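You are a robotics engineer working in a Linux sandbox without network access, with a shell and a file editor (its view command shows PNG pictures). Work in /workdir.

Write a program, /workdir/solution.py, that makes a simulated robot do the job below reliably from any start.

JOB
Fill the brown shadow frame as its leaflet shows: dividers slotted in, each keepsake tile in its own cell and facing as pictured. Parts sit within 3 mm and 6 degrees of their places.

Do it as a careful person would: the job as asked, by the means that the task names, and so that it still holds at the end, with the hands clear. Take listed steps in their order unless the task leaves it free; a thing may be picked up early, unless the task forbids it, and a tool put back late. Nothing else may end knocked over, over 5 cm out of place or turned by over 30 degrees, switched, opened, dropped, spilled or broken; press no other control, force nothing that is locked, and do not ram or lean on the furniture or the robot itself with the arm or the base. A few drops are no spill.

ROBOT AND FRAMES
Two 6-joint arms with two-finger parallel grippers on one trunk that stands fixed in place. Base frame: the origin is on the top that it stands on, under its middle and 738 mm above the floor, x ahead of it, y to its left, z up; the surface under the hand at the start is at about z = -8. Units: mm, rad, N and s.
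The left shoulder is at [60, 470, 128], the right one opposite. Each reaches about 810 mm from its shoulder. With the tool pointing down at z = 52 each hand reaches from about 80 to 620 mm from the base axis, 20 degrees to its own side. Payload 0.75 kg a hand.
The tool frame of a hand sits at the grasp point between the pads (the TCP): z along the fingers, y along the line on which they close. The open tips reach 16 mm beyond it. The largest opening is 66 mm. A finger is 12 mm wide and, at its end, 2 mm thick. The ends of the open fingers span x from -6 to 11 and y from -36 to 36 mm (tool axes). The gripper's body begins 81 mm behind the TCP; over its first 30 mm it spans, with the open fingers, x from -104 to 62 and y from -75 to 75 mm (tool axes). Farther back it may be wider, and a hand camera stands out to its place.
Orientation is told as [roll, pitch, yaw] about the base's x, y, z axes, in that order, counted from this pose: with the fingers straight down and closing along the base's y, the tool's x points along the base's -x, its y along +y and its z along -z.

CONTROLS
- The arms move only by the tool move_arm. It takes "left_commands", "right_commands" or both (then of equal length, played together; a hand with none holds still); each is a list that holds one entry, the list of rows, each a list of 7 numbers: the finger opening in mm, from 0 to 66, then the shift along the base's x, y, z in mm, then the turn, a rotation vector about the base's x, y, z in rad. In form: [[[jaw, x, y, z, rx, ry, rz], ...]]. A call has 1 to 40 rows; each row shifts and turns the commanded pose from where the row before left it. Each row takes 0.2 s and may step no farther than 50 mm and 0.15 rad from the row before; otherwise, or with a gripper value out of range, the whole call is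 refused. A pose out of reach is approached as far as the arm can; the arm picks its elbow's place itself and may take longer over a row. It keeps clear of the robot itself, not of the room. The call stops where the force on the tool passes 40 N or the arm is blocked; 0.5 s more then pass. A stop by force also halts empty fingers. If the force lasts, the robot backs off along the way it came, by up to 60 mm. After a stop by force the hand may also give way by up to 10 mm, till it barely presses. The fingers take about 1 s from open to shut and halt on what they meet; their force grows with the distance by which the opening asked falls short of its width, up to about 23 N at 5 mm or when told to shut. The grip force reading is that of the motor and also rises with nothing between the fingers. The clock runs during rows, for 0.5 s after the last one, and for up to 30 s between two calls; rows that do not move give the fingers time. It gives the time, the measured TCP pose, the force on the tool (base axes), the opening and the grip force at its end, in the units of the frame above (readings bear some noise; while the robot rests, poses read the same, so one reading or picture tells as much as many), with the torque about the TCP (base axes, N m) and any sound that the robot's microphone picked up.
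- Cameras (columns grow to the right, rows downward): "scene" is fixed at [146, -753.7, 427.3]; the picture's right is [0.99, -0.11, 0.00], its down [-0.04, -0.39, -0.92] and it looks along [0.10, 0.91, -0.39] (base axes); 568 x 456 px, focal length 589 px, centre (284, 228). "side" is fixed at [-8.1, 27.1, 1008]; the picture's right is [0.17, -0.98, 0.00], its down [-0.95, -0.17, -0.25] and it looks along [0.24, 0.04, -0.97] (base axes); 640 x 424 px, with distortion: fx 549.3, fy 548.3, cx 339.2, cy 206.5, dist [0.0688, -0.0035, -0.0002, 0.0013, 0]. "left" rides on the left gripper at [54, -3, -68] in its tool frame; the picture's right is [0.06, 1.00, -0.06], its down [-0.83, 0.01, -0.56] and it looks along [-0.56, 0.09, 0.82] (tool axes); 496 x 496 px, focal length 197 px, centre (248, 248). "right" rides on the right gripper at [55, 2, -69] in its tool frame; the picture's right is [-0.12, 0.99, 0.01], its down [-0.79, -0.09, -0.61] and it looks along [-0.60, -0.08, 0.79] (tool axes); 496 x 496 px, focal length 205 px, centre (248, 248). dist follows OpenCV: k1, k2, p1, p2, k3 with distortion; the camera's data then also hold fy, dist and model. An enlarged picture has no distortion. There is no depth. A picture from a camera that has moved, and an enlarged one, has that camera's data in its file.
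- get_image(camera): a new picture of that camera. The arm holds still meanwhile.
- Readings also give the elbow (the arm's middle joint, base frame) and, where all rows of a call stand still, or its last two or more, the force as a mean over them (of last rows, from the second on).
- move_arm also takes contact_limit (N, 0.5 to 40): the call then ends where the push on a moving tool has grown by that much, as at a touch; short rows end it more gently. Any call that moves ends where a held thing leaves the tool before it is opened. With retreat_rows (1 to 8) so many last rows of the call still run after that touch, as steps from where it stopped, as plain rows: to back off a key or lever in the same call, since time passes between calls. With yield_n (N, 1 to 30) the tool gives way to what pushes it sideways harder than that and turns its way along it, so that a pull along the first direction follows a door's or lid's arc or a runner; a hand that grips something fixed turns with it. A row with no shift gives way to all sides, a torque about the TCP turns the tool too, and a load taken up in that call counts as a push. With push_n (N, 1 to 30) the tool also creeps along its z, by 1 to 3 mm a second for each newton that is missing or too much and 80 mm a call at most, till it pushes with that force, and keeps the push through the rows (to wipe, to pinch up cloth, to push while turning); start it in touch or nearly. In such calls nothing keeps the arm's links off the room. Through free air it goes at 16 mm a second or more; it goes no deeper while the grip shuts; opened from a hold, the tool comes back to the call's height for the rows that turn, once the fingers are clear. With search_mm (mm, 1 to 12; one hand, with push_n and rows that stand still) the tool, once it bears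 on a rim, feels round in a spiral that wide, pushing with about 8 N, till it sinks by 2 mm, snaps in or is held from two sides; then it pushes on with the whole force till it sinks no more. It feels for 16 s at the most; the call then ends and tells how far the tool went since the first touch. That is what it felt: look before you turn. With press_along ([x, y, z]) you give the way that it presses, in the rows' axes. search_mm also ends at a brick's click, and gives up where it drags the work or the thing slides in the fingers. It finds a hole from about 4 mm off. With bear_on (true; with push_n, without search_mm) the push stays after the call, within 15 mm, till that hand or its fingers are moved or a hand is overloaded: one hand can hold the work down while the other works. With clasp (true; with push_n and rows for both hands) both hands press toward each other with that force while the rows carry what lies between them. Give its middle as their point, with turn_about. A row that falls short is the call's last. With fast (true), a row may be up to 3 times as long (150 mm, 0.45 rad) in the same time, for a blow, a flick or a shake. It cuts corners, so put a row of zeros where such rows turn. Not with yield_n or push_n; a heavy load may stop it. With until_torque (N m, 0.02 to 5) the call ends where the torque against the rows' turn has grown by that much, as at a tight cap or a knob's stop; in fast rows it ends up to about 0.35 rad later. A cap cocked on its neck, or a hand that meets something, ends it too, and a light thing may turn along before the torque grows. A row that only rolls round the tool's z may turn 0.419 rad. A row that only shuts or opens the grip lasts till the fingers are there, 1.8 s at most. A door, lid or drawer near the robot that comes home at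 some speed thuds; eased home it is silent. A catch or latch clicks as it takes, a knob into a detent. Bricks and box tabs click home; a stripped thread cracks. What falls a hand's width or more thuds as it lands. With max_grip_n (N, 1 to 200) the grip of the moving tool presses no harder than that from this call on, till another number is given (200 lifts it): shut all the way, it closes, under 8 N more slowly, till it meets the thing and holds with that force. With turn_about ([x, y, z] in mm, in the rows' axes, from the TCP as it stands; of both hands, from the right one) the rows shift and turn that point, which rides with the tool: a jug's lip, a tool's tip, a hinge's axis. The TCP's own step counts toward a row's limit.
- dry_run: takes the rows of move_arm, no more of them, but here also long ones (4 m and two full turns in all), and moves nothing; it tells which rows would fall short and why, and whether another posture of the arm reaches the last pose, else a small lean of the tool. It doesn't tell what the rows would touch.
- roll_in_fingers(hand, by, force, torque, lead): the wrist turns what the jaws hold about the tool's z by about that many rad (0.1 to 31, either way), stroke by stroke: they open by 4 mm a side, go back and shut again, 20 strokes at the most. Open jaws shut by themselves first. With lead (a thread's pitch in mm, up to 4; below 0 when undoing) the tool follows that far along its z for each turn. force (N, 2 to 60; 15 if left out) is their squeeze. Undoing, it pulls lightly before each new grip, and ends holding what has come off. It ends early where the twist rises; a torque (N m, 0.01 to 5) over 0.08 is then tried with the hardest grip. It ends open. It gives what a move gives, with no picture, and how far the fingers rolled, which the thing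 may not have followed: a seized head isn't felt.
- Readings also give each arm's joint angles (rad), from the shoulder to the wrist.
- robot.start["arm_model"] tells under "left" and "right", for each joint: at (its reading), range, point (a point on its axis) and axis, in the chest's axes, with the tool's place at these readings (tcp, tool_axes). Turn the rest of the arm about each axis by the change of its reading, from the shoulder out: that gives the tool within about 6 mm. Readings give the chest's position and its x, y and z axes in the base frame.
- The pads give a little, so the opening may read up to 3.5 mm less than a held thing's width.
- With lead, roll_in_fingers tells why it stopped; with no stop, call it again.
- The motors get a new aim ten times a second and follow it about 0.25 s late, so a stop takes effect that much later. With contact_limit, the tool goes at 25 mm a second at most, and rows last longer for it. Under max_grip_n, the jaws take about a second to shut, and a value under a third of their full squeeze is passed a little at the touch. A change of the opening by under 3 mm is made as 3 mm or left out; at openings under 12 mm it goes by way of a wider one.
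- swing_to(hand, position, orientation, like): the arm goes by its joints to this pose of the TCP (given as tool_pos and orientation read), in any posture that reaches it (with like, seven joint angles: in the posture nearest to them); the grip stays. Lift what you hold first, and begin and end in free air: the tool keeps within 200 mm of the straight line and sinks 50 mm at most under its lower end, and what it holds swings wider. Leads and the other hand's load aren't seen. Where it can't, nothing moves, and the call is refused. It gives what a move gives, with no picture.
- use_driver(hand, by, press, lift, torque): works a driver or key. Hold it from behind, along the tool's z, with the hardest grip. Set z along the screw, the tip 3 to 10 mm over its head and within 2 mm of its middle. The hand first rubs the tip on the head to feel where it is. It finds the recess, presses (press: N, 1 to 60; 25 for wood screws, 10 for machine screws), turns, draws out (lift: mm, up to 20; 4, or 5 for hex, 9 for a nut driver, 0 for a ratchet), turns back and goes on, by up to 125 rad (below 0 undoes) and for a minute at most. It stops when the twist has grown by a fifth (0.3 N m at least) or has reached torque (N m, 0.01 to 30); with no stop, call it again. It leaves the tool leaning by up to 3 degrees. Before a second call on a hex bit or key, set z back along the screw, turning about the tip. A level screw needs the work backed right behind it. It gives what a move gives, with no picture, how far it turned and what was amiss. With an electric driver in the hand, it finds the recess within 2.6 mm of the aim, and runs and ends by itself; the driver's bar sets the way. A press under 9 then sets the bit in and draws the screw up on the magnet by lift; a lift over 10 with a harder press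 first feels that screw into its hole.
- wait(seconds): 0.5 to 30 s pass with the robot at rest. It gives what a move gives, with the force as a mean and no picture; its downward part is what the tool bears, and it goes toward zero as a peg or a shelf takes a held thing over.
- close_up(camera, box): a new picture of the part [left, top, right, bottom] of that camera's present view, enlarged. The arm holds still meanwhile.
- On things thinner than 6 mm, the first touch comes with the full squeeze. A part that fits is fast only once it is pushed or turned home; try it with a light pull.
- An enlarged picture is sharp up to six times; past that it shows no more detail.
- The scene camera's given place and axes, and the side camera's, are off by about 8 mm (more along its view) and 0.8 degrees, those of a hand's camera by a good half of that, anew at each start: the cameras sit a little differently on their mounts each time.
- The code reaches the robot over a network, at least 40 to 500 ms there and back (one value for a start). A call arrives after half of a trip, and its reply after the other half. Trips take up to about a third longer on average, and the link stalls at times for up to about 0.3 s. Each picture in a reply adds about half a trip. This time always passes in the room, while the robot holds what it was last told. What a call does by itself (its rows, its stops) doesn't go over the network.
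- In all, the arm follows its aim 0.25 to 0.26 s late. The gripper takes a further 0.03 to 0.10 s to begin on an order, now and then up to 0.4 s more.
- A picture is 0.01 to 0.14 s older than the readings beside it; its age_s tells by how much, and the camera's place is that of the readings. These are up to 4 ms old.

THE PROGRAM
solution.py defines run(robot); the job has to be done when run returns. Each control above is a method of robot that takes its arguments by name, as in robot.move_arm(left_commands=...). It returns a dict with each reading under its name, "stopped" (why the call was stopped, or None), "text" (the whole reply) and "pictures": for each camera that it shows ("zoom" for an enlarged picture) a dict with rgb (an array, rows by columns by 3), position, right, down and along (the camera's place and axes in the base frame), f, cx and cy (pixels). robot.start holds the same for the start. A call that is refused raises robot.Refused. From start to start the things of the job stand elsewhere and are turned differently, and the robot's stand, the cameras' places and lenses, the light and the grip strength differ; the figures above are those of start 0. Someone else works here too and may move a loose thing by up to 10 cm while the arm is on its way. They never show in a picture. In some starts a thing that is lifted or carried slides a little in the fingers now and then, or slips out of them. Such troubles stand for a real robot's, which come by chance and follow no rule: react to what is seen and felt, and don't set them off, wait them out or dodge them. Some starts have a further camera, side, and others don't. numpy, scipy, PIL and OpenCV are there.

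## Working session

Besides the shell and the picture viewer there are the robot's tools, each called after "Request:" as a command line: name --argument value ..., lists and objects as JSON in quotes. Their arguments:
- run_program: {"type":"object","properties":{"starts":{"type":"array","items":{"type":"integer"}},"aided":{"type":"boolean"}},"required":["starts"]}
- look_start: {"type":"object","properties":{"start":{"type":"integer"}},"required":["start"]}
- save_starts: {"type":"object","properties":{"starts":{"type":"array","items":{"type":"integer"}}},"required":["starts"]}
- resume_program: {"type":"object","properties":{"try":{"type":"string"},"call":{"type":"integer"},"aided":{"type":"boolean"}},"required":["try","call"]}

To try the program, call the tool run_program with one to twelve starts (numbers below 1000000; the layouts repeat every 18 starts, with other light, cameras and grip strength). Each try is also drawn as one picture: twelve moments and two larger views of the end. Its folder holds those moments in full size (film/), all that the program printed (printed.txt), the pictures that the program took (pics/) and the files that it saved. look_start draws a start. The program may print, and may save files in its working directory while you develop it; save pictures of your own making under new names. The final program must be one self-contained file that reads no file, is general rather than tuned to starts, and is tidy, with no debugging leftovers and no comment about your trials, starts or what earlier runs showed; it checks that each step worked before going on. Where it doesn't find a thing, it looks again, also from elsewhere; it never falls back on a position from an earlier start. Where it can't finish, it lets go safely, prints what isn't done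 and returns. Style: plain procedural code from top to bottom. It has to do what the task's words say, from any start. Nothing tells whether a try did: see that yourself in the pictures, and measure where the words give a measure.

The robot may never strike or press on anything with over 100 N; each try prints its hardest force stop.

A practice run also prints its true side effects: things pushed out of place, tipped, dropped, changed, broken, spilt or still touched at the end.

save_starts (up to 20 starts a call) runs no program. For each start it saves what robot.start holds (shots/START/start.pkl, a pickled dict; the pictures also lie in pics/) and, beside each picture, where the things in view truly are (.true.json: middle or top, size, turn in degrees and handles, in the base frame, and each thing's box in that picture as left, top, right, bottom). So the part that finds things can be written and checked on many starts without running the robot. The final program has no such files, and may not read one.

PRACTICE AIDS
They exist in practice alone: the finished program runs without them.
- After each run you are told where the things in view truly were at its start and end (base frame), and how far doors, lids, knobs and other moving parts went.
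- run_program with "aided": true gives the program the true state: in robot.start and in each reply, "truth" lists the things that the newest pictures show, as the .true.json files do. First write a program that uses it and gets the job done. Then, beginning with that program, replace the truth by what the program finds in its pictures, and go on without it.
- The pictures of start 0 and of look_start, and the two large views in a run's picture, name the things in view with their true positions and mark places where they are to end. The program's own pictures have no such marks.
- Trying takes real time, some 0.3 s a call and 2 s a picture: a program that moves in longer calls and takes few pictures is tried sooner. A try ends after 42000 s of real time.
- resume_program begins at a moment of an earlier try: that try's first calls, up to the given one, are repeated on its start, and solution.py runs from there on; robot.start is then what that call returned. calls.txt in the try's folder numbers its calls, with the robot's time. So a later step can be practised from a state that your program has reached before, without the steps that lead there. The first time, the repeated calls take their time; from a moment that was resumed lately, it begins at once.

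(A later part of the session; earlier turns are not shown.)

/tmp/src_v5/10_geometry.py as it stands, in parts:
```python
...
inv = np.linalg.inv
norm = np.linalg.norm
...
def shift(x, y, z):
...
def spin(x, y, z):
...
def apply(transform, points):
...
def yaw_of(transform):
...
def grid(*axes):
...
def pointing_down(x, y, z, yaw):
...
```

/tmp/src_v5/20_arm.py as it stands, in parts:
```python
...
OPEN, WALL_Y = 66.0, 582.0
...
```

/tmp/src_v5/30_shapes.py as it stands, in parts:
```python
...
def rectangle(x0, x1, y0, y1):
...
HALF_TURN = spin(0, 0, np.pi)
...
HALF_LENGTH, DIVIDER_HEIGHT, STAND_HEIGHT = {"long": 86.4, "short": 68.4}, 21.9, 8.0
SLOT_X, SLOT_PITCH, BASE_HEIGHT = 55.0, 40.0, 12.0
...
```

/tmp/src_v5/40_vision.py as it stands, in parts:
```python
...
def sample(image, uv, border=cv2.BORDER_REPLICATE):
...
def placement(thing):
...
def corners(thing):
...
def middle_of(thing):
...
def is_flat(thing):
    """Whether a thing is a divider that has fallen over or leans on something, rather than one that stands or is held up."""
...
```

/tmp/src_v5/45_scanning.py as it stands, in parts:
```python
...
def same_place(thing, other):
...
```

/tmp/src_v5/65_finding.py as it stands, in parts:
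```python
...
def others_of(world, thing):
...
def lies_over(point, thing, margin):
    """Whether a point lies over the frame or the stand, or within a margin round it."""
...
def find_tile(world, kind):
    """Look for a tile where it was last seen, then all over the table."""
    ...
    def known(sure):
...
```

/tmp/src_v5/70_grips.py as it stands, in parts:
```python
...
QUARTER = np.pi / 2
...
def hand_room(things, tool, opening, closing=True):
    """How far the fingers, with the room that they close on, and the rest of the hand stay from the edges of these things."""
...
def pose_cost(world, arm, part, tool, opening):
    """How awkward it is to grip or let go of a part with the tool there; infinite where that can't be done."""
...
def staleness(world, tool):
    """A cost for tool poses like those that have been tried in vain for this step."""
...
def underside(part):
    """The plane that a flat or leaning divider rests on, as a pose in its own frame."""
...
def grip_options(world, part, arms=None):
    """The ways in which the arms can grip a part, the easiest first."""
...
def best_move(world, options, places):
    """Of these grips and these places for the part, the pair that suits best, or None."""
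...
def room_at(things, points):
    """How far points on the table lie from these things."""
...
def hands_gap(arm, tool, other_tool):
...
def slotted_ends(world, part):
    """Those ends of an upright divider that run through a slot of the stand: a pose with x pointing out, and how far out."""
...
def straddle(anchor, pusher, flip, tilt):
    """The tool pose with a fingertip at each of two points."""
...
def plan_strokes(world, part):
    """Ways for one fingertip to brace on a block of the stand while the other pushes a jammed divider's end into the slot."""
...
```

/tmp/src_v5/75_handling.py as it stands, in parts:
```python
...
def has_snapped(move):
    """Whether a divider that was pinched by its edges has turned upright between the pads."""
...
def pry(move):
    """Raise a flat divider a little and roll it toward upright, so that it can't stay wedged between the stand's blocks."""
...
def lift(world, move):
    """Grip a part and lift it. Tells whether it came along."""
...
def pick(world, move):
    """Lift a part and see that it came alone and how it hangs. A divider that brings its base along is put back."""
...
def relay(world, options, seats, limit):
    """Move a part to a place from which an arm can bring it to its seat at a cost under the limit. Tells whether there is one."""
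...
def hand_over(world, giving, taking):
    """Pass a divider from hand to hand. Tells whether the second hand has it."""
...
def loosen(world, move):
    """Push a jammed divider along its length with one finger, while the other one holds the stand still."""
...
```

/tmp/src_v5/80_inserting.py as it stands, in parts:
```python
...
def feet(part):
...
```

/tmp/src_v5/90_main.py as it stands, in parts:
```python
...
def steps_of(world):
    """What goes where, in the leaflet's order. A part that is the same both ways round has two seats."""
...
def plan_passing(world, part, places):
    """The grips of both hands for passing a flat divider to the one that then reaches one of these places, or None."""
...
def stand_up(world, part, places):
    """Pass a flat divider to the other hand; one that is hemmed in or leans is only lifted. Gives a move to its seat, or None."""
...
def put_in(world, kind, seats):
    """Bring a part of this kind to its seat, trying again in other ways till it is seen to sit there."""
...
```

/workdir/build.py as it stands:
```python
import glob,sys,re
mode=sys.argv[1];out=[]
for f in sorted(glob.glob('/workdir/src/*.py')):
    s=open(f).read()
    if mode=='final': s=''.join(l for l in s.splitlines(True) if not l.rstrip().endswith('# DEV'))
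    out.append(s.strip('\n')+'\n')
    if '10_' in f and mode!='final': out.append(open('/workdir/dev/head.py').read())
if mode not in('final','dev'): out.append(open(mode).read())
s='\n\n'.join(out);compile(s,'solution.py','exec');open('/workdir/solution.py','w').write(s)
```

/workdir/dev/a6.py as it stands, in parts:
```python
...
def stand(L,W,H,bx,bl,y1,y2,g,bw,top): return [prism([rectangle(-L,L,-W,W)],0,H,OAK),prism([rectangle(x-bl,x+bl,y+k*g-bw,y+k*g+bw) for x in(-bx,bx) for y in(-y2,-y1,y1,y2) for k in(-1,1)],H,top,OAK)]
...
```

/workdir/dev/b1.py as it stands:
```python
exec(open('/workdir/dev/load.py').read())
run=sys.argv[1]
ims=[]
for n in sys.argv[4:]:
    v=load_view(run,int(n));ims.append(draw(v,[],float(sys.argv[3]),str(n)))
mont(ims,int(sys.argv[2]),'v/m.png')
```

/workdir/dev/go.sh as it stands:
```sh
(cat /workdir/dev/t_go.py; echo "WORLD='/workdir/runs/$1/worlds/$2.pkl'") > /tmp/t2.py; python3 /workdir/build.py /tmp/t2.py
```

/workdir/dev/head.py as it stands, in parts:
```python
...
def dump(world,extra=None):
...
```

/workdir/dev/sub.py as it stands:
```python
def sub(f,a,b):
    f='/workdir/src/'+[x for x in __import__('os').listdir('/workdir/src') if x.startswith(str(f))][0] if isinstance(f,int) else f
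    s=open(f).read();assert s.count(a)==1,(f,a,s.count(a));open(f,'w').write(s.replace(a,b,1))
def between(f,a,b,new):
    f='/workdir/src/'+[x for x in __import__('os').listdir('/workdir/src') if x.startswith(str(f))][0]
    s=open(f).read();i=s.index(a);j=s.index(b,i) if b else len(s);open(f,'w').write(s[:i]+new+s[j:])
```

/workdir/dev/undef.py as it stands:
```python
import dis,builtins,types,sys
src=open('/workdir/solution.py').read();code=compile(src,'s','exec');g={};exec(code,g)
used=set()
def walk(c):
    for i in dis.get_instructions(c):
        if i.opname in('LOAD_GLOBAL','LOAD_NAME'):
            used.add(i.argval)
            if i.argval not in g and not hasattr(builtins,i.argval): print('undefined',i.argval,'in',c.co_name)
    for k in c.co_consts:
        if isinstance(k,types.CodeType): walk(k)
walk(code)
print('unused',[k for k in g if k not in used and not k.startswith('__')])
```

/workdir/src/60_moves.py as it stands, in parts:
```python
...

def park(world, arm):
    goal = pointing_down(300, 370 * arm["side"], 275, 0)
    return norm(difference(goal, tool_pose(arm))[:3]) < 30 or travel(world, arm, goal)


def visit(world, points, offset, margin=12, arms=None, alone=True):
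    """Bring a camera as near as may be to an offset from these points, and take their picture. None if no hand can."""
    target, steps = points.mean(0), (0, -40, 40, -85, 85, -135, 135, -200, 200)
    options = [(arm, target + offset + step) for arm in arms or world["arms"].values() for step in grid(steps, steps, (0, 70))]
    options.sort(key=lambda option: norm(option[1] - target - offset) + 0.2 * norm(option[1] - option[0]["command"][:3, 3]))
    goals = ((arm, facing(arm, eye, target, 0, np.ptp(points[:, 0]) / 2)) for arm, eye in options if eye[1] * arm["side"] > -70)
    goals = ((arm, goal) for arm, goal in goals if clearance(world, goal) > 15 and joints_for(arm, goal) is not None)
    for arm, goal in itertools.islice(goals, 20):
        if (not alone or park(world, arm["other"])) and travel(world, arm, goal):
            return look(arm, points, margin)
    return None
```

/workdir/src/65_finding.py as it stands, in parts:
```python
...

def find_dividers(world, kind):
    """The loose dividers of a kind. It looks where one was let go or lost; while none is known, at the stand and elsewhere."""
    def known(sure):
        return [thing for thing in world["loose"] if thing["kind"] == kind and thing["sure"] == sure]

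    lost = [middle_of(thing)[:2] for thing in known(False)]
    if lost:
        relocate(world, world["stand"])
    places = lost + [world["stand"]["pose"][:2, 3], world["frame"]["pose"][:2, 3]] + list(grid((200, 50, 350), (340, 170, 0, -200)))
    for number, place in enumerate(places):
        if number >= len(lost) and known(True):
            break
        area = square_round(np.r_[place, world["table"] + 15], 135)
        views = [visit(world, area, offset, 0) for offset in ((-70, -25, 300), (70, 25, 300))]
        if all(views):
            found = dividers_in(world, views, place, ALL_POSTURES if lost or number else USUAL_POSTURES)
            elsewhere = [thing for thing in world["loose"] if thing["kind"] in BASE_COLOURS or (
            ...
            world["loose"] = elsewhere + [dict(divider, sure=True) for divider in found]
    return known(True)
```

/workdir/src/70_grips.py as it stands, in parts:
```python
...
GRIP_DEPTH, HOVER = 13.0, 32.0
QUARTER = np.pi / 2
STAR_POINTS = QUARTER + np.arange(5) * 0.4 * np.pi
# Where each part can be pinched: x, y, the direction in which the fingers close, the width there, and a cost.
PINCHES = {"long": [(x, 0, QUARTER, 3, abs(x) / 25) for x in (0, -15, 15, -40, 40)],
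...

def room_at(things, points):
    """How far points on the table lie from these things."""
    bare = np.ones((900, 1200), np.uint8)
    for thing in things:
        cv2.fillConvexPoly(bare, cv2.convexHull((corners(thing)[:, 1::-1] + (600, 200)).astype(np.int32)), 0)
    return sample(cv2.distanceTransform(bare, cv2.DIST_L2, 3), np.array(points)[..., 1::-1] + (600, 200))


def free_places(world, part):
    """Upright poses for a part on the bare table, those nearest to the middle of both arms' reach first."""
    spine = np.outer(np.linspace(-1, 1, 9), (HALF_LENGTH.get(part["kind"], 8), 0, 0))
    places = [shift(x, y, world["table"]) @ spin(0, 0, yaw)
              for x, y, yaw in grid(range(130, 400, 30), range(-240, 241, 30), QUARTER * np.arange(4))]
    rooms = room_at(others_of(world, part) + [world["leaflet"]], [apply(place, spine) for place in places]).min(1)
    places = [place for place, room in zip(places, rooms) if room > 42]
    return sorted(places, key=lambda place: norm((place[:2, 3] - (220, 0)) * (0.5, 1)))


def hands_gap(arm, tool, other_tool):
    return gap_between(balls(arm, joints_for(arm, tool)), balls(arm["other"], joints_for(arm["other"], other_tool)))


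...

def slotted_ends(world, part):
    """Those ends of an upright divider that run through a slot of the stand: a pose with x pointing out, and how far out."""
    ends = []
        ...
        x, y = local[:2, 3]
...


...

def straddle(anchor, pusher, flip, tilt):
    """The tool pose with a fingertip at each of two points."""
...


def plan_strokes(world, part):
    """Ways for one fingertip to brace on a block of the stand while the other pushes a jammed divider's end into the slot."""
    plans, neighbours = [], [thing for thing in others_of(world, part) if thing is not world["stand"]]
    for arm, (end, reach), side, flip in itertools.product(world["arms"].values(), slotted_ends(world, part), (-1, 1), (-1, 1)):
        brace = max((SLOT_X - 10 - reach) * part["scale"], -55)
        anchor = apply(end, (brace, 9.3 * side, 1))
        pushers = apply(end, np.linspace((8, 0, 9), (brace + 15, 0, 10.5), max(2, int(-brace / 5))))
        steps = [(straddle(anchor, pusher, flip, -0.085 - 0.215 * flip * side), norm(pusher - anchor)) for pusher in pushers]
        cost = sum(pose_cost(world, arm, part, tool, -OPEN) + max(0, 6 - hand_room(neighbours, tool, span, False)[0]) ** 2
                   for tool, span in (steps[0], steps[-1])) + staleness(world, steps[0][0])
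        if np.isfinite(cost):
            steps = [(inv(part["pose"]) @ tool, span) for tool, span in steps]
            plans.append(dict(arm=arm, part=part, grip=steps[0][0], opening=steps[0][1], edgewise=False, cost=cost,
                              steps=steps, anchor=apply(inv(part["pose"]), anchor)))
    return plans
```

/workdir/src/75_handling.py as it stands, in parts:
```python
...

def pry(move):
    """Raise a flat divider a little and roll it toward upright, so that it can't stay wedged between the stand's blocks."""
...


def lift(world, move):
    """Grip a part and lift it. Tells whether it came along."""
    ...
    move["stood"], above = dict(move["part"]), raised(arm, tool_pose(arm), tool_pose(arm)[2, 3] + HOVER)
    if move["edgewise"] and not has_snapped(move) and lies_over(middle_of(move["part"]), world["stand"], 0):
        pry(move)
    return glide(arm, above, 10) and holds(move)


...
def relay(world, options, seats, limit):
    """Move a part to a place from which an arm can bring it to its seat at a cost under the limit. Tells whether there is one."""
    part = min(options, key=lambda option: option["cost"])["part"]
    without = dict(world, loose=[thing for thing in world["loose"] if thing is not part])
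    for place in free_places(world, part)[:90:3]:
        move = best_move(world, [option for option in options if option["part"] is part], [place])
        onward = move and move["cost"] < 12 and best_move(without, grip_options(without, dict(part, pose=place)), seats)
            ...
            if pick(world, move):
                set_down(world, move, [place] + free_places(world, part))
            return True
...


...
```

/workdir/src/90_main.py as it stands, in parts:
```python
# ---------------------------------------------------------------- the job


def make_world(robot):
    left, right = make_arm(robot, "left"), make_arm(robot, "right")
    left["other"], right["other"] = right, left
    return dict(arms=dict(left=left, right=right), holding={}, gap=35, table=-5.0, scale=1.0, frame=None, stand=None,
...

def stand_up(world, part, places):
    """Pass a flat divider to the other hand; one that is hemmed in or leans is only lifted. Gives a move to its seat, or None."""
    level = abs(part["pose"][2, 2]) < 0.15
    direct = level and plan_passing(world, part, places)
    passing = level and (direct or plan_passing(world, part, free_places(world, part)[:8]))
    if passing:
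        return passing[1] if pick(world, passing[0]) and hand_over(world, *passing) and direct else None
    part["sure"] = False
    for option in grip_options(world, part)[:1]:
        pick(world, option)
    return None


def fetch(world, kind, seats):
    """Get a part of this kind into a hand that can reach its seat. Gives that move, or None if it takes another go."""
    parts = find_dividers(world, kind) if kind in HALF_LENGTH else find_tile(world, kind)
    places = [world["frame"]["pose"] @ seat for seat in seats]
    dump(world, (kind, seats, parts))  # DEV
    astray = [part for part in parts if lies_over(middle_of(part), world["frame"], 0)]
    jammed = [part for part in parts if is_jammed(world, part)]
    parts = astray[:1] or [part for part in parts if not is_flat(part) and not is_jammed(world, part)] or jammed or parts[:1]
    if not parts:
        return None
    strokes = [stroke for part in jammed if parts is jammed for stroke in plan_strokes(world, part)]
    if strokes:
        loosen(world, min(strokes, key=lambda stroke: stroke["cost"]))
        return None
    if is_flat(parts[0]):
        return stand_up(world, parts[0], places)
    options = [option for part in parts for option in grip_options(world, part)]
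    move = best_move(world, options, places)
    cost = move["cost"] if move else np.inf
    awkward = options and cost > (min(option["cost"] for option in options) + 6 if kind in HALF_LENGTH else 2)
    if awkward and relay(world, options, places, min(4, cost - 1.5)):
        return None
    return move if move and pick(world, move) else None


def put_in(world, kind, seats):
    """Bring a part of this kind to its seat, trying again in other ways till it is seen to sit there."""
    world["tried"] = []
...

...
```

```bash
cd /workdir && cat > /tmp/p.py <<'EOF'
exec(open('/workdir/dev/sub.py').read())
between(70,'def room_at(','def hands_gap(','''def room_at(things, points):
    """How far points on the table lie from these things and from the robot's feet."""
    bare = np.ones((900, 1200), np.uint8)
    for outline in FEET + [corners(thing) for thing in things]:
        cv2.fillConvexPoly(bare, cv2.convexHull((outline[:, 1::-1] + (600, 200)).astype(np.int32)), 0)
    return sample(cv2.distanceTransform(bare, cv2.DIST_L2, 3), np.array(points)[..., 1::-1] + (600, 200))


def free_places(world, part):
    """Upright poses for a part on the bare table, those nearest to the middle of both arms' reach first."""
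    spine = np.outer(np.linspace(-1, 1, 9), (HALF_LENGTH.get(part["kind"], 8), 0, 0))
    places = [shift(x, y, world["table"]) @ spin(0, 0, yaw)
              for x, y, yaw in grid(range(70, 400, 30), range(-240, 451, 30), QUARTER * np.arange(4))]
    rooms = room_at(others_of(world, part) + [world["leaflet"]], [apply(place, spine) for place in places]).min(1)
    places = [place for place, room in zip(places, rooms) if room > 42]
    return sorted(places, key=lambda place: norm((place[:2, 3] - (235, 0)) * (0.6, 1)))


''')
between(70,'def slotted_ends(','def straddle(','''def on_stand(world, part):
    return part["kind"] in HALF_LENGTH and lies_over(middle_of(part), world["stand"], 0)


def caught_ends(world, part):
    """The ends of an upright divider that run through a slot of the stand, or the inner end of a flat one.

    Each is told as a level pose with x pointing out, and how far out from the stand's middle it lies.
    """
    ends, foot = [], part["pose"] @ (underside(part) if is_flat(part) else np.eye(4))
    for turn in (np.eye(4), HALF_TURN):
        end = foot @ turn @ shift(HALF_LENGTH[part["kind"]] * part["scale"], 0, 0)
        local = inv(placement(world["stand"])) @ end
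        x, y = local[:2, 3]
        at_blocks = y + np.tan(yaw_of(local)) * (np.copysign(SLOT_X, x) - x)
        if is_flat(part) or (abs(at_blocks % SLOT_PITCH - SLOT_PITCH / 2) < 4.5 and abs(x) > SLOT_X):
            ends.append((end, abs(x)))
    return [min(ends, key=lambda end: end[1])] if is_flat(part) else ends


def state_of(world, part):
    """How a part lies. A jammed divider runs askew through a slot of the stand, or has been seen to lift the stand."""
    if lies_over(middle_of(part), world["frame"], 0):
        return "astray"
    ends = caught_ends(world, part) if on_stand(world, part) else []
    if ends and any(same_place(part, other) for other in world["stuck"]):
        return "jammed"
    if is_flat(part):
        return "flat"
    askew = 0.075 < abs(np.sin(yaw_of(part["pose"]) - yaw_of(world["stand"]["pose"]))) < 0.15
    if askew and any(reach > SLOT_X + 5 for _, reach in ends):
        return "jammed"
    return "slotted" if ends else "free"


''')
between(70,'def plan_strokes(',None,'''def plan_strokes(world, part):
    """Ways for one fingertip to brace on the stand, behind a block if may be, while the other pushes a jammed divider's end."""
    plans, flat = [], is_flat(part)
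    neighbours = [thing for thing in others_of(world, part) if thing is not world["stand"]]
    for arm, (end, reach), side, flip in itertools.product(world["arms"].values(), caught_ends(world, part), (-1, 1), (-1, 1)):
        brace = -50 if flat else max((SLOT_X - 10 - reach) * part["scale"], -55)
        aside, first, last, lean = (17, 2, 2, 0) if flat else (9.3, 9, 10.5, 0.215)
        anchor = apply(end, (brace, aside * side, 1))
        pushers = apply(end, np.linspace((8, 0, first), (brace + 15, 0, last), max(2, int(-brace / 5))))
        steps = [(straddle(anchor, pusher, flip, -0.085 - lean * flip * side), norm(pusher - anchor)) for pusher in pushers]
        cost = sum(pose_cost(world, arm, part, tool, -OPEN) + max(0, 6 - hand_room(neighbours, tool, span, False)[0]) ** 2
                   for tool, span in (steps[0], steps[-1])) + staleness(world, steps[0][0])
        if np.isfinite(cost):
            steps = [(inv(part["pose"]) @ tool, span) for tool, span in steps]
            plans.append(dict(arm=arm, part=part, grip=steps[0][0], opening=steps[0][1], edgewise=flat, cost=cost,
                              steps=steps, anchor=apply(inv(part["pose"]), anchor)))
    return plans
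''')
sub(70,'''QUARTER = np.pi / 2
''','''QUARTER = np.pi / 2
FEET = [rectangle(-50, 55, -55, 55), rectangle(-50, 168, 362, 580), rectangle(-50, 168, -580, -362)]
''')
between(75,'def pry(','def lift(','')
sub(75,'''    if move["edgewise"] and not has_snapped(move) and lies_over(middle_of(move["part"]), world["stand"], 0):
        pry(move)
''','')
sub(75,'''    for place in free_places(world, part)[:90:3]:
''','''    places = free_places(world, part)
    for place in places[:90:3] + places[90::11]:
''')
sub(75,'[place] + free_places(world, part))','[place] + places)')
sub(90,'''# ---------------------------------------------------------------- the job

''','''# ---------------------------------------------------------------- the job

# Of several parts of a kind, the one whose state comes first here is taken first.
STATES = ["astray", "free", "slotted", "jammed", "flat"]

''')
between(90,'def stand_up(','def put_in(','''def stand_up(world, part, places):
    """Pass a flat divider to the other hand; one that is hemmed in or leans is only lifted. Gives a move to its seat, or None."""
    level = abs(part["pose"][2, 2]) < 0.15 and not on_stand(world, part)
    direct = level and plan_passing(world, part, places)
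    passing = level and (direct or plan_passing(world, part, free_places(world, part)[:8]))
    if passing:
        return passing[1] if pick(world, passing[0]) and hand_over(world, *passing) and direct else None
    part["sure"] = False
    for option in sorted(grip_options(world, part), key=lambda option: option["cost"] + abs(option["grip"][0, 3]) / 12)[:1]:
        pick(world, option)
    return None


def clear_stand(world):
    """Move a divider that stands free on the stand, where a jolt would tip it, to the table. Tells whether there was one."""
    for part in world["loose"]:
        places = [world["frame"]["pose"] @ seat for kind, seats in steps_of(world) if kind == part["kind"] for seat in seats]
        if on_stand(world, part) and state_of(world, part) == "free" and relay(world, grip_options(world, part), places, 6):
            return True
    return False


def fetch(world, kind, seats):
    """Get a part of this kind into a hand that can reach its seat. Gives that move, or None if it takes another go."""
    parts = find_dividers(world, kind) if kind in HALF_LENGTH else find_tile(world, kind)
    places = [world["frame"]["pose"] @ seat for seat in seats]
    dump(world, (kind, seats, parts))  # DEV
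    state = min((state_of(world, part) for part in parts), key=STATES.index, default=None)
    parts = [part for part in parts if state_of(world, part) == state]
    if not parts or (state in ("slotted", "jammed") and clear_stand(world)):
        return None
    strokes = [stroke for part in parts if state == "jammed" for stroke in plan_strokes(world, part)]
    if strokes:
        loosen(world, min(strokes, key=lambda stroke: stroke["cost"]))
        return None
    if is_flat(parts[0]):
        return stand_up(world, parts[0], places)
    options = [option for part in parts if not is_flat(part) for option in grip_options(world, part)]
    move = best_move(world, options, places)
    cost = move["cost"] if move else np.inf
    awkward = options and cost > (min(option["cost"] for option in options) + 6 if kind in HALF_LENGTH else 2)
    if awkward and relay(world, options, places, min(4, cost - 1.5)):
        return None
    return move if move and pick(world, move) else None


''')
sub(75,'''    part = min(options, key=lambda option: option["cost"])["part"]
''','''    if not options:
        return False
    part = min(options, key=lambda option: option["cost"])["part"]
''')
between(65,'def find_dividers(','    if lost:','''def known_dividers(world, kind):
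    return [thing for thing in world["loose"] if thing["kind"] == kind and thing["sure"]]


def find_dividers(world, kind):
    """The loose dividers of a kind. It looks where any was let go or lost; while none is known, at the stand and elsewhere."""
    lost = [middle_of(thing)[:2] for thing in world["loose"] if thing["kind"] in HALF_LENGTH and not thing["sure"]]
''')
sub(65,'number >= len(lost) and known(True)','number >= len(lost) and known_dividers(world, kind)')
sub(65,'return known(True)','return known_dividers(world, kind)')
EOF
python3 /tmp/p.py && sh dev/go.sh 048_start72 044 && python3 dev/undef.py; cat src/80_inserting.py; grep -n -A8 "^def same_place\|^def is_flat" src/*.py
```

```text
unused ['STAT', 'load_view', 'save', 'truth', 'run']
# ---------------------------------------------------------------- inserting

DITHER = [(0, 0), (0, 0), (0, 0), (0.6, 0), (-0.6, 0), (0, 0.6), (0, -0.6), (0, 0), (1.1, 0.5), (-1.1, -0.5), (0.5, -1.1),
          (-0.5, 1.1), (0, 0)]


def feet(part):
    half = (HALF_LENGTH[part["kind"]], 1.5) if part["kind"] in HALF_LENGTH else (26.2, 20.2)
    return grid((-half[0], half[0]), (-half[1], half[1]), (0,)) * part["scale"]


def over_seat(world, move, height, aside=(0, 0)):
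    """The tool pose that holds the part at a height over its seat."""
    return world["frame"]["pose"] @ move["seat"] @ shift(*aside, height) @ inv(move["held"])


def foot_offsets(world, part, seat):
    return apply(inv(world["frame"]["pose"] @ seat) @ part["pose"], feet(part)) - feet(part)


def height_over_seat(world, move):
    return foot_offsets(world, held_part(move), move["seat"])[:, 2].max()


def watch(world, move):
    """Bring the free hand to where it sees the whole divider over its seat from the side."""
    helper, place = move["arm"]["other"], world["frame"]["pose"] @ move["seat"] @ shift(0, 0, 30)
    target, ends, options = place[:3, 3], apply(place, feet(move["part"])), []
    hand = apply(over_seat(world, move, 18), HAND[:, :3])
    for bearing, far, high in grid(helper["side"] * QUARTER + np.linspace(-1.3, 1.3, 13), (230, 290, 350), (150, 210)):
        eye = target + (far * np.cos(bearing), far * np.sin(bearing), high)
        hidden = (norm(np.cross(hand[:, None] - eye, unit(ends - eye)), axis=2) < HAND[:, 3:] + 10).any()
        goal = facing(helper, eye, target, bearing + np.pi)
        if clearance(world, goal) > 20 and (apply(goal, HAND[:, :3])[:, 2] - HAND[:, 3]).min() > world["table"] + 80:
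            options.append((2 * np.cos(bearing - yaw_of(place)) ** 4 + far / 300 + 2 * hidden, goal))
    goals = [goal for _, goal in sorted(options, key=lambda option: option[0]) if joints_for(helper, goal) is not None]
    return any(travel(world, helper, goal) for goal in goals if arm_room(world, helper, joints_for(helper, goal)) > 12)


def register(world, views):
    """Measure the frame in the first view, and correct the other cameras to agree. Gives the views that show it."""
    frame, good = world["frame"], []
    for view in views:
        start = dict(frame, pose=levelled(world, frame["pose"]))
        doubt, reach = ((3, 3, 3, 0.01, 0.01, 0.03), 12) if good else ((3, 3, 1.5, 0.005, 0.005, 0.03), 7)
        seen = locate([view], start, others_of(world, frame), doubt, reach, 0.04)
        log("    frame", view["n"], round(seen["score"], 2), seen["count"], d6(seen["pose"], frame["pose"]))  # DEV
        if seen["score"] < 0.55 or seen["count"] < 50:
            break
        if good:
            view["pose"] = frame["pose"] @ inv(seen["pose"]) @ view["pose"]
        else:
            frame["pose"] = seen["pose"]
        good.append(view)
    return good


def look_down(move):
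    held_part(move)
    return look(move["arm"], apply(tool_pose(move["arm"]), grid((-15, 85), (-55, 55), (25,))))


def sight(world, move, watched, margin):
    """Measure the frame and the held part against each other. Tells whether the frame was seen."""
    arm, part = move["arm"], move["part"]
    views = [look_down(move)]
    if watched:
        views.append(look(arm["other"], np.vstack([corners(world["frame"]), corners(part)]), 6))
    views = register(world, views)
    if views:
        measure_hold(world, move, views, margin)
    log("  sight", d6(part["pose"], world["frame"]["pose"] @ move["seat"]), "held", d6(move["held"] @ np.eye(4), inv(move["grip"])))  # DEV
    return bool(views)


def sink(world, move, aside):
    """Take a part that has entered its seat down to the floor, rocking it where it sticks."""
    stalls = 0
    for _ in range(12):
        height = height_over_seat(world, move)
        if height < 1.2 or stalls > (4 if height > 3.5 else 1):
            break
        if not lower(move["arm"], over_seat(world, move, max(height - 8 - stalls, -3), aside), 0.003 * stalls):
            return False
        stalls = stalls + 1 if height_over_seat(world, move) > height - 2 else 0
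        log("  sink", stalls, d6(move["part"]["pose"], world["frame"]["pose"] @ move["seat"]), move["arm"]["force"])  # DEV
    return height_over_seat(world, move) < 6


def peck(world, move, watched):
    """Lower the part into its seat. Where it lands on an edge, lift it and try again a little aside, away from that edge."""
    arm, part, rim, drift = move["arm"], move["part"], (RIM - FLOOR) * world["scale"], np.zeros(2)
    for dither in DITHER:
        aside = drift + dither
        settle(arm, over_seat(world, move, rim + 3, aside), apply(move["held"], feet(part)), (0.55, 1.2), 9)
        log("  peck", aside, STEPS[-1][1], d6(held_part(move)["pose"], world["frame"]["pose"] @ move["seat"]))  # DEV
        lower(arm, over_seat(world, move, rim - 6, aside))
        if not (holds(move) and sight(world, move, watched, 0.08)):
            break
        if height_over_seat(world, move) < rim - 3 and sink(world, move, aside):
            return True
        tipped = (inv(world["frame"]["pose"] @ move["seat"]) @ part["pose"])[:2, 2]
        drift += 0.7 * unit(tipped) * (norm(tipped) > 0.03 and part["kind"] in BASE_COLOURS)
        if norm(difference(move["held"], inv(move["grip"]))[3:]) > 0.4:
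            break
    return False


def insert(world, move):
    """Carry the held part to the frame, which may have been moved, and put it into its seat. Tells whether it went in."""
    arm, part, rim = move["arm"], move["part"], (RIM - FLOOR) * world["scale"]
    for _ in range(3):
        if not (travel(world, arm, over_seat(world, move, rim + HOVER)) and holds(move)):
            return False
        if register(world, [look_down(move)]):
            watched = part["kind"] in HALF_LENGTH and watch(world, move)
            glide(arm, over_seat(world, move, rim + 12), 12)
            settle(arm, over_seat(world, move, rim + 6), apply(move["held"], feet(part)), (2, 2), 3)
            if sight(world, move, watched, 0 if watched else 0.08):
                return peck(world, move, watched)
        if not relocate(world, world["frame"], [arm["other"]]):
            return False
    return False


def look_into_frame(world):
    """Two views of the frame from different sides, both in agreement with its pose."""
    frame = world["frame"]
    for _ in range(2):
        across = max((frame["pose"][:3, :3] @ (65, y, 0) for y in (-65, 65)), key=lambda way: abs(way[1]))
        views = [visit(world, corners(frame), side * across + (-20, 0, 280), 10) for side in (-1, 1)]
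        views = register(world, [view for view in views if view])
        if views or not relocate(world, frame):
            break
    return views


def is_seated(world, views, part, seat):
    """Measure a part that lies in the frame, and tell by its top edges whether it sits in its seat."""
    place = world["frame"]["pose"] @ seat
    starts = [place @ shift(0, 0, height) for height in (0, 5, 11)] + [part["pose"]]
    fits = [fit(views, dict(part, pose=start), others_of(world, part), (2, 2, 4, 0.015, 0.04, 0.03), 5) for start in starts]
    found = max(fits, key=lambda fitted: fitted["score"] + 0.08 * (fitted is fits[0]))
    part["pose"], part["sure"] = found["pose"], found["score"] > 0.53
    height, limit = (DIVIDER_HEIGHT, 3) if part["kind"] in HALF_LENGTH else (BASE_HEIGHT, 4.5)
    top = feet(part) + (0, 0, height)
    offsets = apply(inv(place) @ part["pose"], top) - top
    log("seated?", part["kind"], views and views[0]["n"], np.array([f["score"] for f in fits]), d6(found["pose"], place))  # DEV
    return part["sure"] and np.abs(offsets.mean(0)).max() < limit and np.abs(offsets).max() < 1.5 * limit


def build_in(world, part, seat):
    """From now on the part belongs to the frame's model: it hides and colours, but its edges aren't fitted."""
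    frame = world["frame"]
    within = inv(placement(frame)) @ placement(part)
    frame["shape"] = frame["shape"] + [dict(piece, frame=within @ piece["frame"], edges=np.zeros((0, 6))) for piece in part["shape"]]
    world["loose"] = [thing for thing in world["loose"] if thing is not part]
    world["built"].append((part, seat))


def still_seated(world):
    """The kinds of those parts that a last look shows in their seats."""
    views, frame = look_into_frame(world), dict(world["frame"], shape=SHAPES["frame"])
    built = [(dict(part, pose=frame["pose"] @ seat), seat) for part, seat in world["built"]]
    apart = dict(world, frame=frame, loose=world["loose"] + [part for part, _ in built])
    return [part["kind"] for part, seat in built if is_seated(apart, views, part, seat)]
src/40_vision.py:58:def is_flat(thing):
src/40_vision.py-59-    """Whether a thing is a divider that has fallen over or leans on something, rather than one that stands or is held up."""
src/40_vision.py-60-    return bool(thing["kind"] in HALF_LENGTH and lean_of(thing["pose"]) > 0.35 and thing["pose"][2, 3] < 80)
src/40_vision.py-61-
src/40_vision.py-62-
src/40_vision.py-63-def cast(things, eye, directions):
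src/40_vision.py-64-    """Distance and expected colour along rays from the eye; where no thing is met, the table's colour."""
src/40_vision.py-65-    depth = np.full(len(directions), np.inf)
src/40_vision.py-66-    colour = np.tile(np.array(TABLE, float), (len(directions), 1))
--
src/45_scanning.py:58:def same_place(thing, other):
src/45_scanning.py-59-    offset = (middle_of(thing) - middle_of(other)) @ rot((0, 0, yaw_of(other["pose"])))
src/45_scanning.py-60-    return np.all(np.abs(offset[:2]) < ((100, 8) if thing["kind"] in HALF_LENGTH else 30))
src/45_scanning.py-61-
src/45_scanning.py-62-
src/45_scanning.py-63-def distinct(things, count):
src/45_scanning.py-64-    """The likeliest of each group of things that lie in much the same place, best first."""
src/45_scanning.py-65-    kept = []
src/45_scanning.py-66-    for thing in sorted(things, key=lambda thing: -thing["likeness"]):
```

Request:
resume_program --try "048_start72" --call 165

```text
start 72: the program ran to its end; ended at 773 s after 223 calls; force stops 0; side effects: none; picture: runs/055_start72/film.png
truly, at the start (base frame, mm): shadow frame middle [232.0, -112.0, 6.0], turned 130.0 degrees; long divider middle [255.0, 340.0, 11.0], turned -110.0 degrees; short divider middle [314.0, 314.0, 11.0], turned 73.0 degrees; long divider middle [295.0, 317.0, 11.0], turned -114.0 degrees; short divider middle [353.0, 302.0, 11.0], turned 73.0 degrees; toy truck tile middle [160.0, 180.0, 10.0], turned 142.0 degrees; thread spool tile middle [314.0, 130.0, 13.0], turned 77.0 degrees; heart tile middle [429.0, -220.0, 9.0], turned -64.0 degrees; star tile middle [345.0, 40.0, 9.0], turned 77.0 degrees; photo block tile middle [304.0, -237.0, 9.0], turned 66.0 degrees; divider stand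 middle [295.0, 320.0, 0.0], turned -107.0 degrees; frame leaflet middle [553.0, 166.0, 120.0], turned -75.0 degrees; yellow album page middle [441.0, -435.0, 11.0], turned -75.0 degrees; title cover middle [355.0, -459.0, 10.0], turned -75.0 degrees
truly, at the end (base frame, mm): shadow frame middle [229.0, -112.0, 6.0], turned 129.0 degrees; long divider middle [247.0, -97.0, 8.0], turned -51.0 degrees; short divider middle [313.0, 312.0, 11.0], turned 70.0 degrees; long divider middle [211.0, -126.0, 8.0], turned 129.0 degrees; short divider middle [352.0, 298.0, 11.0], turned 70.0 degrees; toy truck tile middle [160.0, 180.0, 10.0], turned 142.0 degrees; thread spool tile middle [314.0, 130.0, 13.0], turned 77.0 degrees; heart tile middle [429.0, -220.0, 9.0], turned -64.0 degrees; star tile middle [345.0, 40.0, 9.0], turned 77.0 degrees; photo block tile middle [304.0, -237.0, 9.0], turned 66.0 degrees; divider stand middle [295.0, 317.0, 0.0], turned -110.0 degrees; frame leaflet middle [553.0, 166.0, 120.0], turned -75.0 degrees; title cover middle [355.0, -459.0, 10.0], turned -75.0 degrees; yellow album page middle [441.0, -435.0, 11.0], turned -75.0 degrees
True
r loLr stLr loLr stLr loLvr loL.~? pics 37 cpu 121
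```

```bash
cd /workdir && grep -v "frame \|sight\|sink\|  stroke [0-9]\|pressing" runs/055_start72/log.txt | cut -c1-130; python3 dev/b1.py runs/055_start72 4 0.75 5 6 7 11 15 16 20 24 25 29 30 31
```

```text
relocate stand 1 0.6625120639801025 0.8951965065502183 [ 0.27 -0.41  0.01  0.01  0.02  0.01]
  divider long True 56 0.97 309 [298.12 314.16   2.  ]
  divider short False 41 0.78 553 [356.33 298.22  11.5 ]
  divider short False 41 0.74 576 [318.29 310.93  11.32]
== pick long left 0.6 [ -83.58  -12.5    11.01    0.   -127.29  127.27]
hover 4 0.96 95 [ 0.07 -0.69 -0.05  0.01  0.07  0.07]
shut 21.3 22.0 [-0.65  0.17  1.05 -0.   -0.    0.  ]
  stays? stand 0.88 0.46
relocate stand 6 0.6263789534568787 0.8790322580645161 [-1.99 -1.05 -0.02 -0.06  0.03 -0.92]
  divider long True 50 0.97 299 [298.87 312.09   2.29]
  divider short False 41 0.87 383 [318.91 308.36  11.75]
  divider short False 32 0.63 378 [352.18 281.87  11.97]
== pick stroke left 7.2 [36.93  2.28 27.91] 10
hover 9 0.64 256 [ 0.13 -1.48  0.15 -4.21 -0.05 -0.06]
  stroke end [ 2.1  4.4 19.8] 21.6 
  eased [0.  1.6 3.7] [ 3.77  5.5  -1.6  -0.59  0.07  0.68] 
  up 
relocate stand 10 0.618993878364563 0.8687150837988827 [-1.63 -1.02  0.18 -0.04 -0.01 -0.81]
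  divider long True 51 0.98 301 [298.08 307.57   2.26]
  divider short False 41 0.74 578 [319.34 306.73  12.38]
  divider short False 26 0.54 401 [346.49 264.78  12.88]
== pick long left 1.9 [-76.18 -12.31  10.81  90.97   0.     0.  ]
hover 13 0.9 271 [-1.12  0.05  0.1  -0.03  0.01  0.45]
shut 21.3 22.1 [ 0.03 -0.08  0.89  0.   -0.   -0.  ]
  stays? stand 0.91 0.41
relocate stand 15 0.6083875894546509 0.8818681318681318 [-0.39 -2.1   0.1   0.04  0.01 -0.34]
  divider long True 48 0.98 299 [299.97 306.49   2.21]
  divider short False 41 0.75 561 [321.5  305.56  11.94]
  divider short False 30 0.61 492 [349.5  266.63  12.31]
== pick stroke left 4.7 [36.93  0.47 28.02] 10
hover 18 0.65 261 [-0.11 -0.13  0.29 -0.09  0.    0.05]
  stroke end [-0.2  0.1 17.5] 22.7 
  eased [0.6 0.9 5.2] [ 1.99 -1.42  0.95  0.73  0.53 -0.07] 
  up 
relocate stand 19 0.6228929758071899 0.9025069637883009 [ 1.    1.4  -0.16 -0.   -0.   -0.12]
  divider long True 51 0.96 305 [284.17 268.56   1.83]
  divider short False 41 0.73 569 [319.16 307.29  11.76]
  divider short False 25 0.5 406 [343.46 260.36  11.99]
== pick long left 3.5 [-40.97 -12.2   10.69  91.52   0.     0.  ]
hover 22 0.96 261 [-0.53 -0.17 -0.14  0.01  0.04  0.62]
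shut 21.3 22.1 [-0.5   0.47  1.01  0.   -0.   -0.  ]
  stays? stand 0.87 0.99
set down True [189.61  48.23  -2.77]
relocate stand 24 0.7120667695999146 0.95 [ 0.26  0.61 -0.18  0.01  0.   -0.08]
  divider long True 54 0.98 331 [189.34  60.21  -7.31]
== pick long left 0.3 [-69.14 -12.42  11.11  89.58   0.     0.  ]
hover 27 0.93 306 [-0.26 -0.59 -0.18 -0.05  0.08  0.01]
shut 21.3 22.1 [ 0.63 -0.52 -2.09 -0.   -0.   -0.  ]
    hold 28 [0.1  0.64] 261 [-0.91 11.16 -0.06 -1.53 -0.01  8.39]
  offered 29 0.97 236 [ 0.08  1.02 -0.8   0.15  0.38  0.15]
hover 30 0.94 159 [ 1.46 -0.6  -0.19  0.23  0.04 -0.06]
shut 2.2 3.0 [ 0.85 -1.   -0.02  0.   -0.01 -0.  ]
    hold 32 [0.4  0.65] 442 [-0.31  0.07  1.65  0.11  0.37  0.36]
  peck [0. 0.] 1 [-0.05  0.3  24.85  0.14 -0.21 -0.03]
    hold 34 [0.58 0.69] 449 [ 0.11  0.06 -0.51 -0.07 -0.7  -0.  ]
seated? long 36 [0.96 0.96 0.96 0.96] [-0.67 -0.26 -0.64 -0.06  0.02 -0.08]
```

View /workdir/v/m.png

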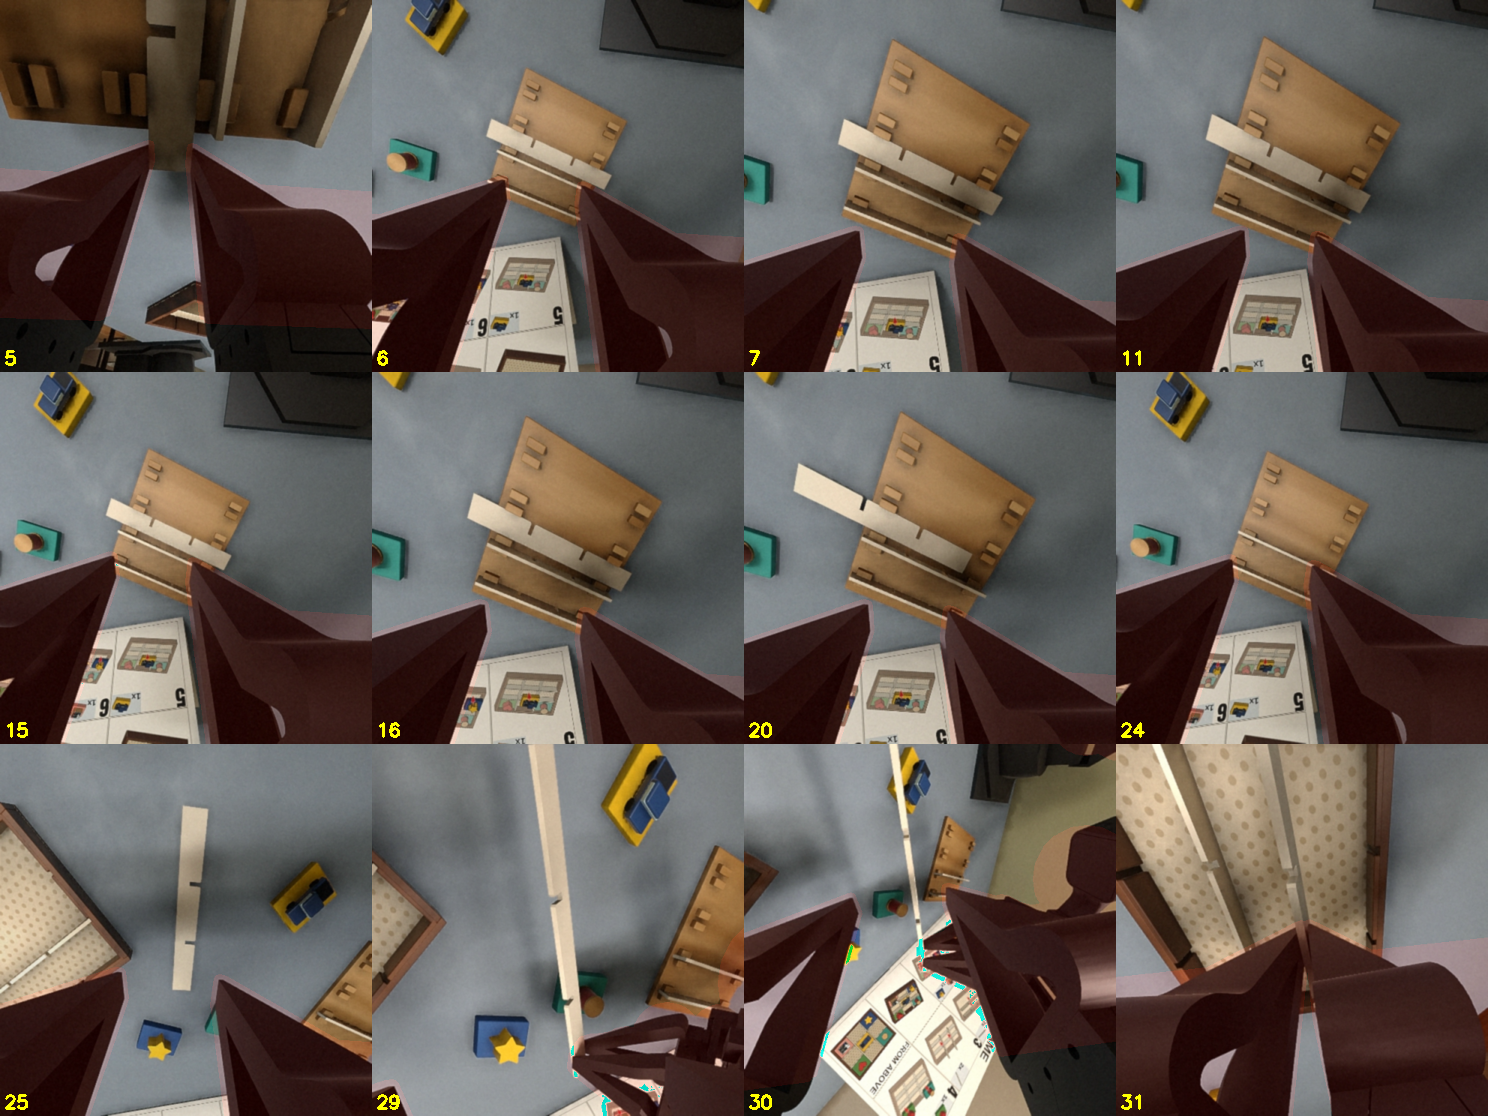

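```bash
cd /workdir && cat > /tmp/p.py <<'EOF'
exec(open('/workdir/dev/sub.py').read())
sub(60,'''def park(world, arm):
    goal = pointing_down(300, 370 * arm["side"], 275, 0)
''','''def clear_view(world, arm):
    """Have empty fingers open wide on the next move, out of the camera's way."""
    if arm["name"] not in world["holding"]:
        arm["jaw"] = OPEN


def park(world, arm):
    goal = pointing_down(300, 370 * arm["side"], 275, 0)
    clear_view(world, arm)
''')
sub(60,'''    for arm, goal in itertools.islice(goals, 20):
''','''    for arm, goal in itertools.islice(goals, 20):
        clear_view(world, arm)
''')
EOF
python3 /tmp/p.py && python3 build.py dev && python3 dev/undef.py
```

```text
unused ['STAT', 'load_view', 'save', 'resume', 'truth', 'run']
```

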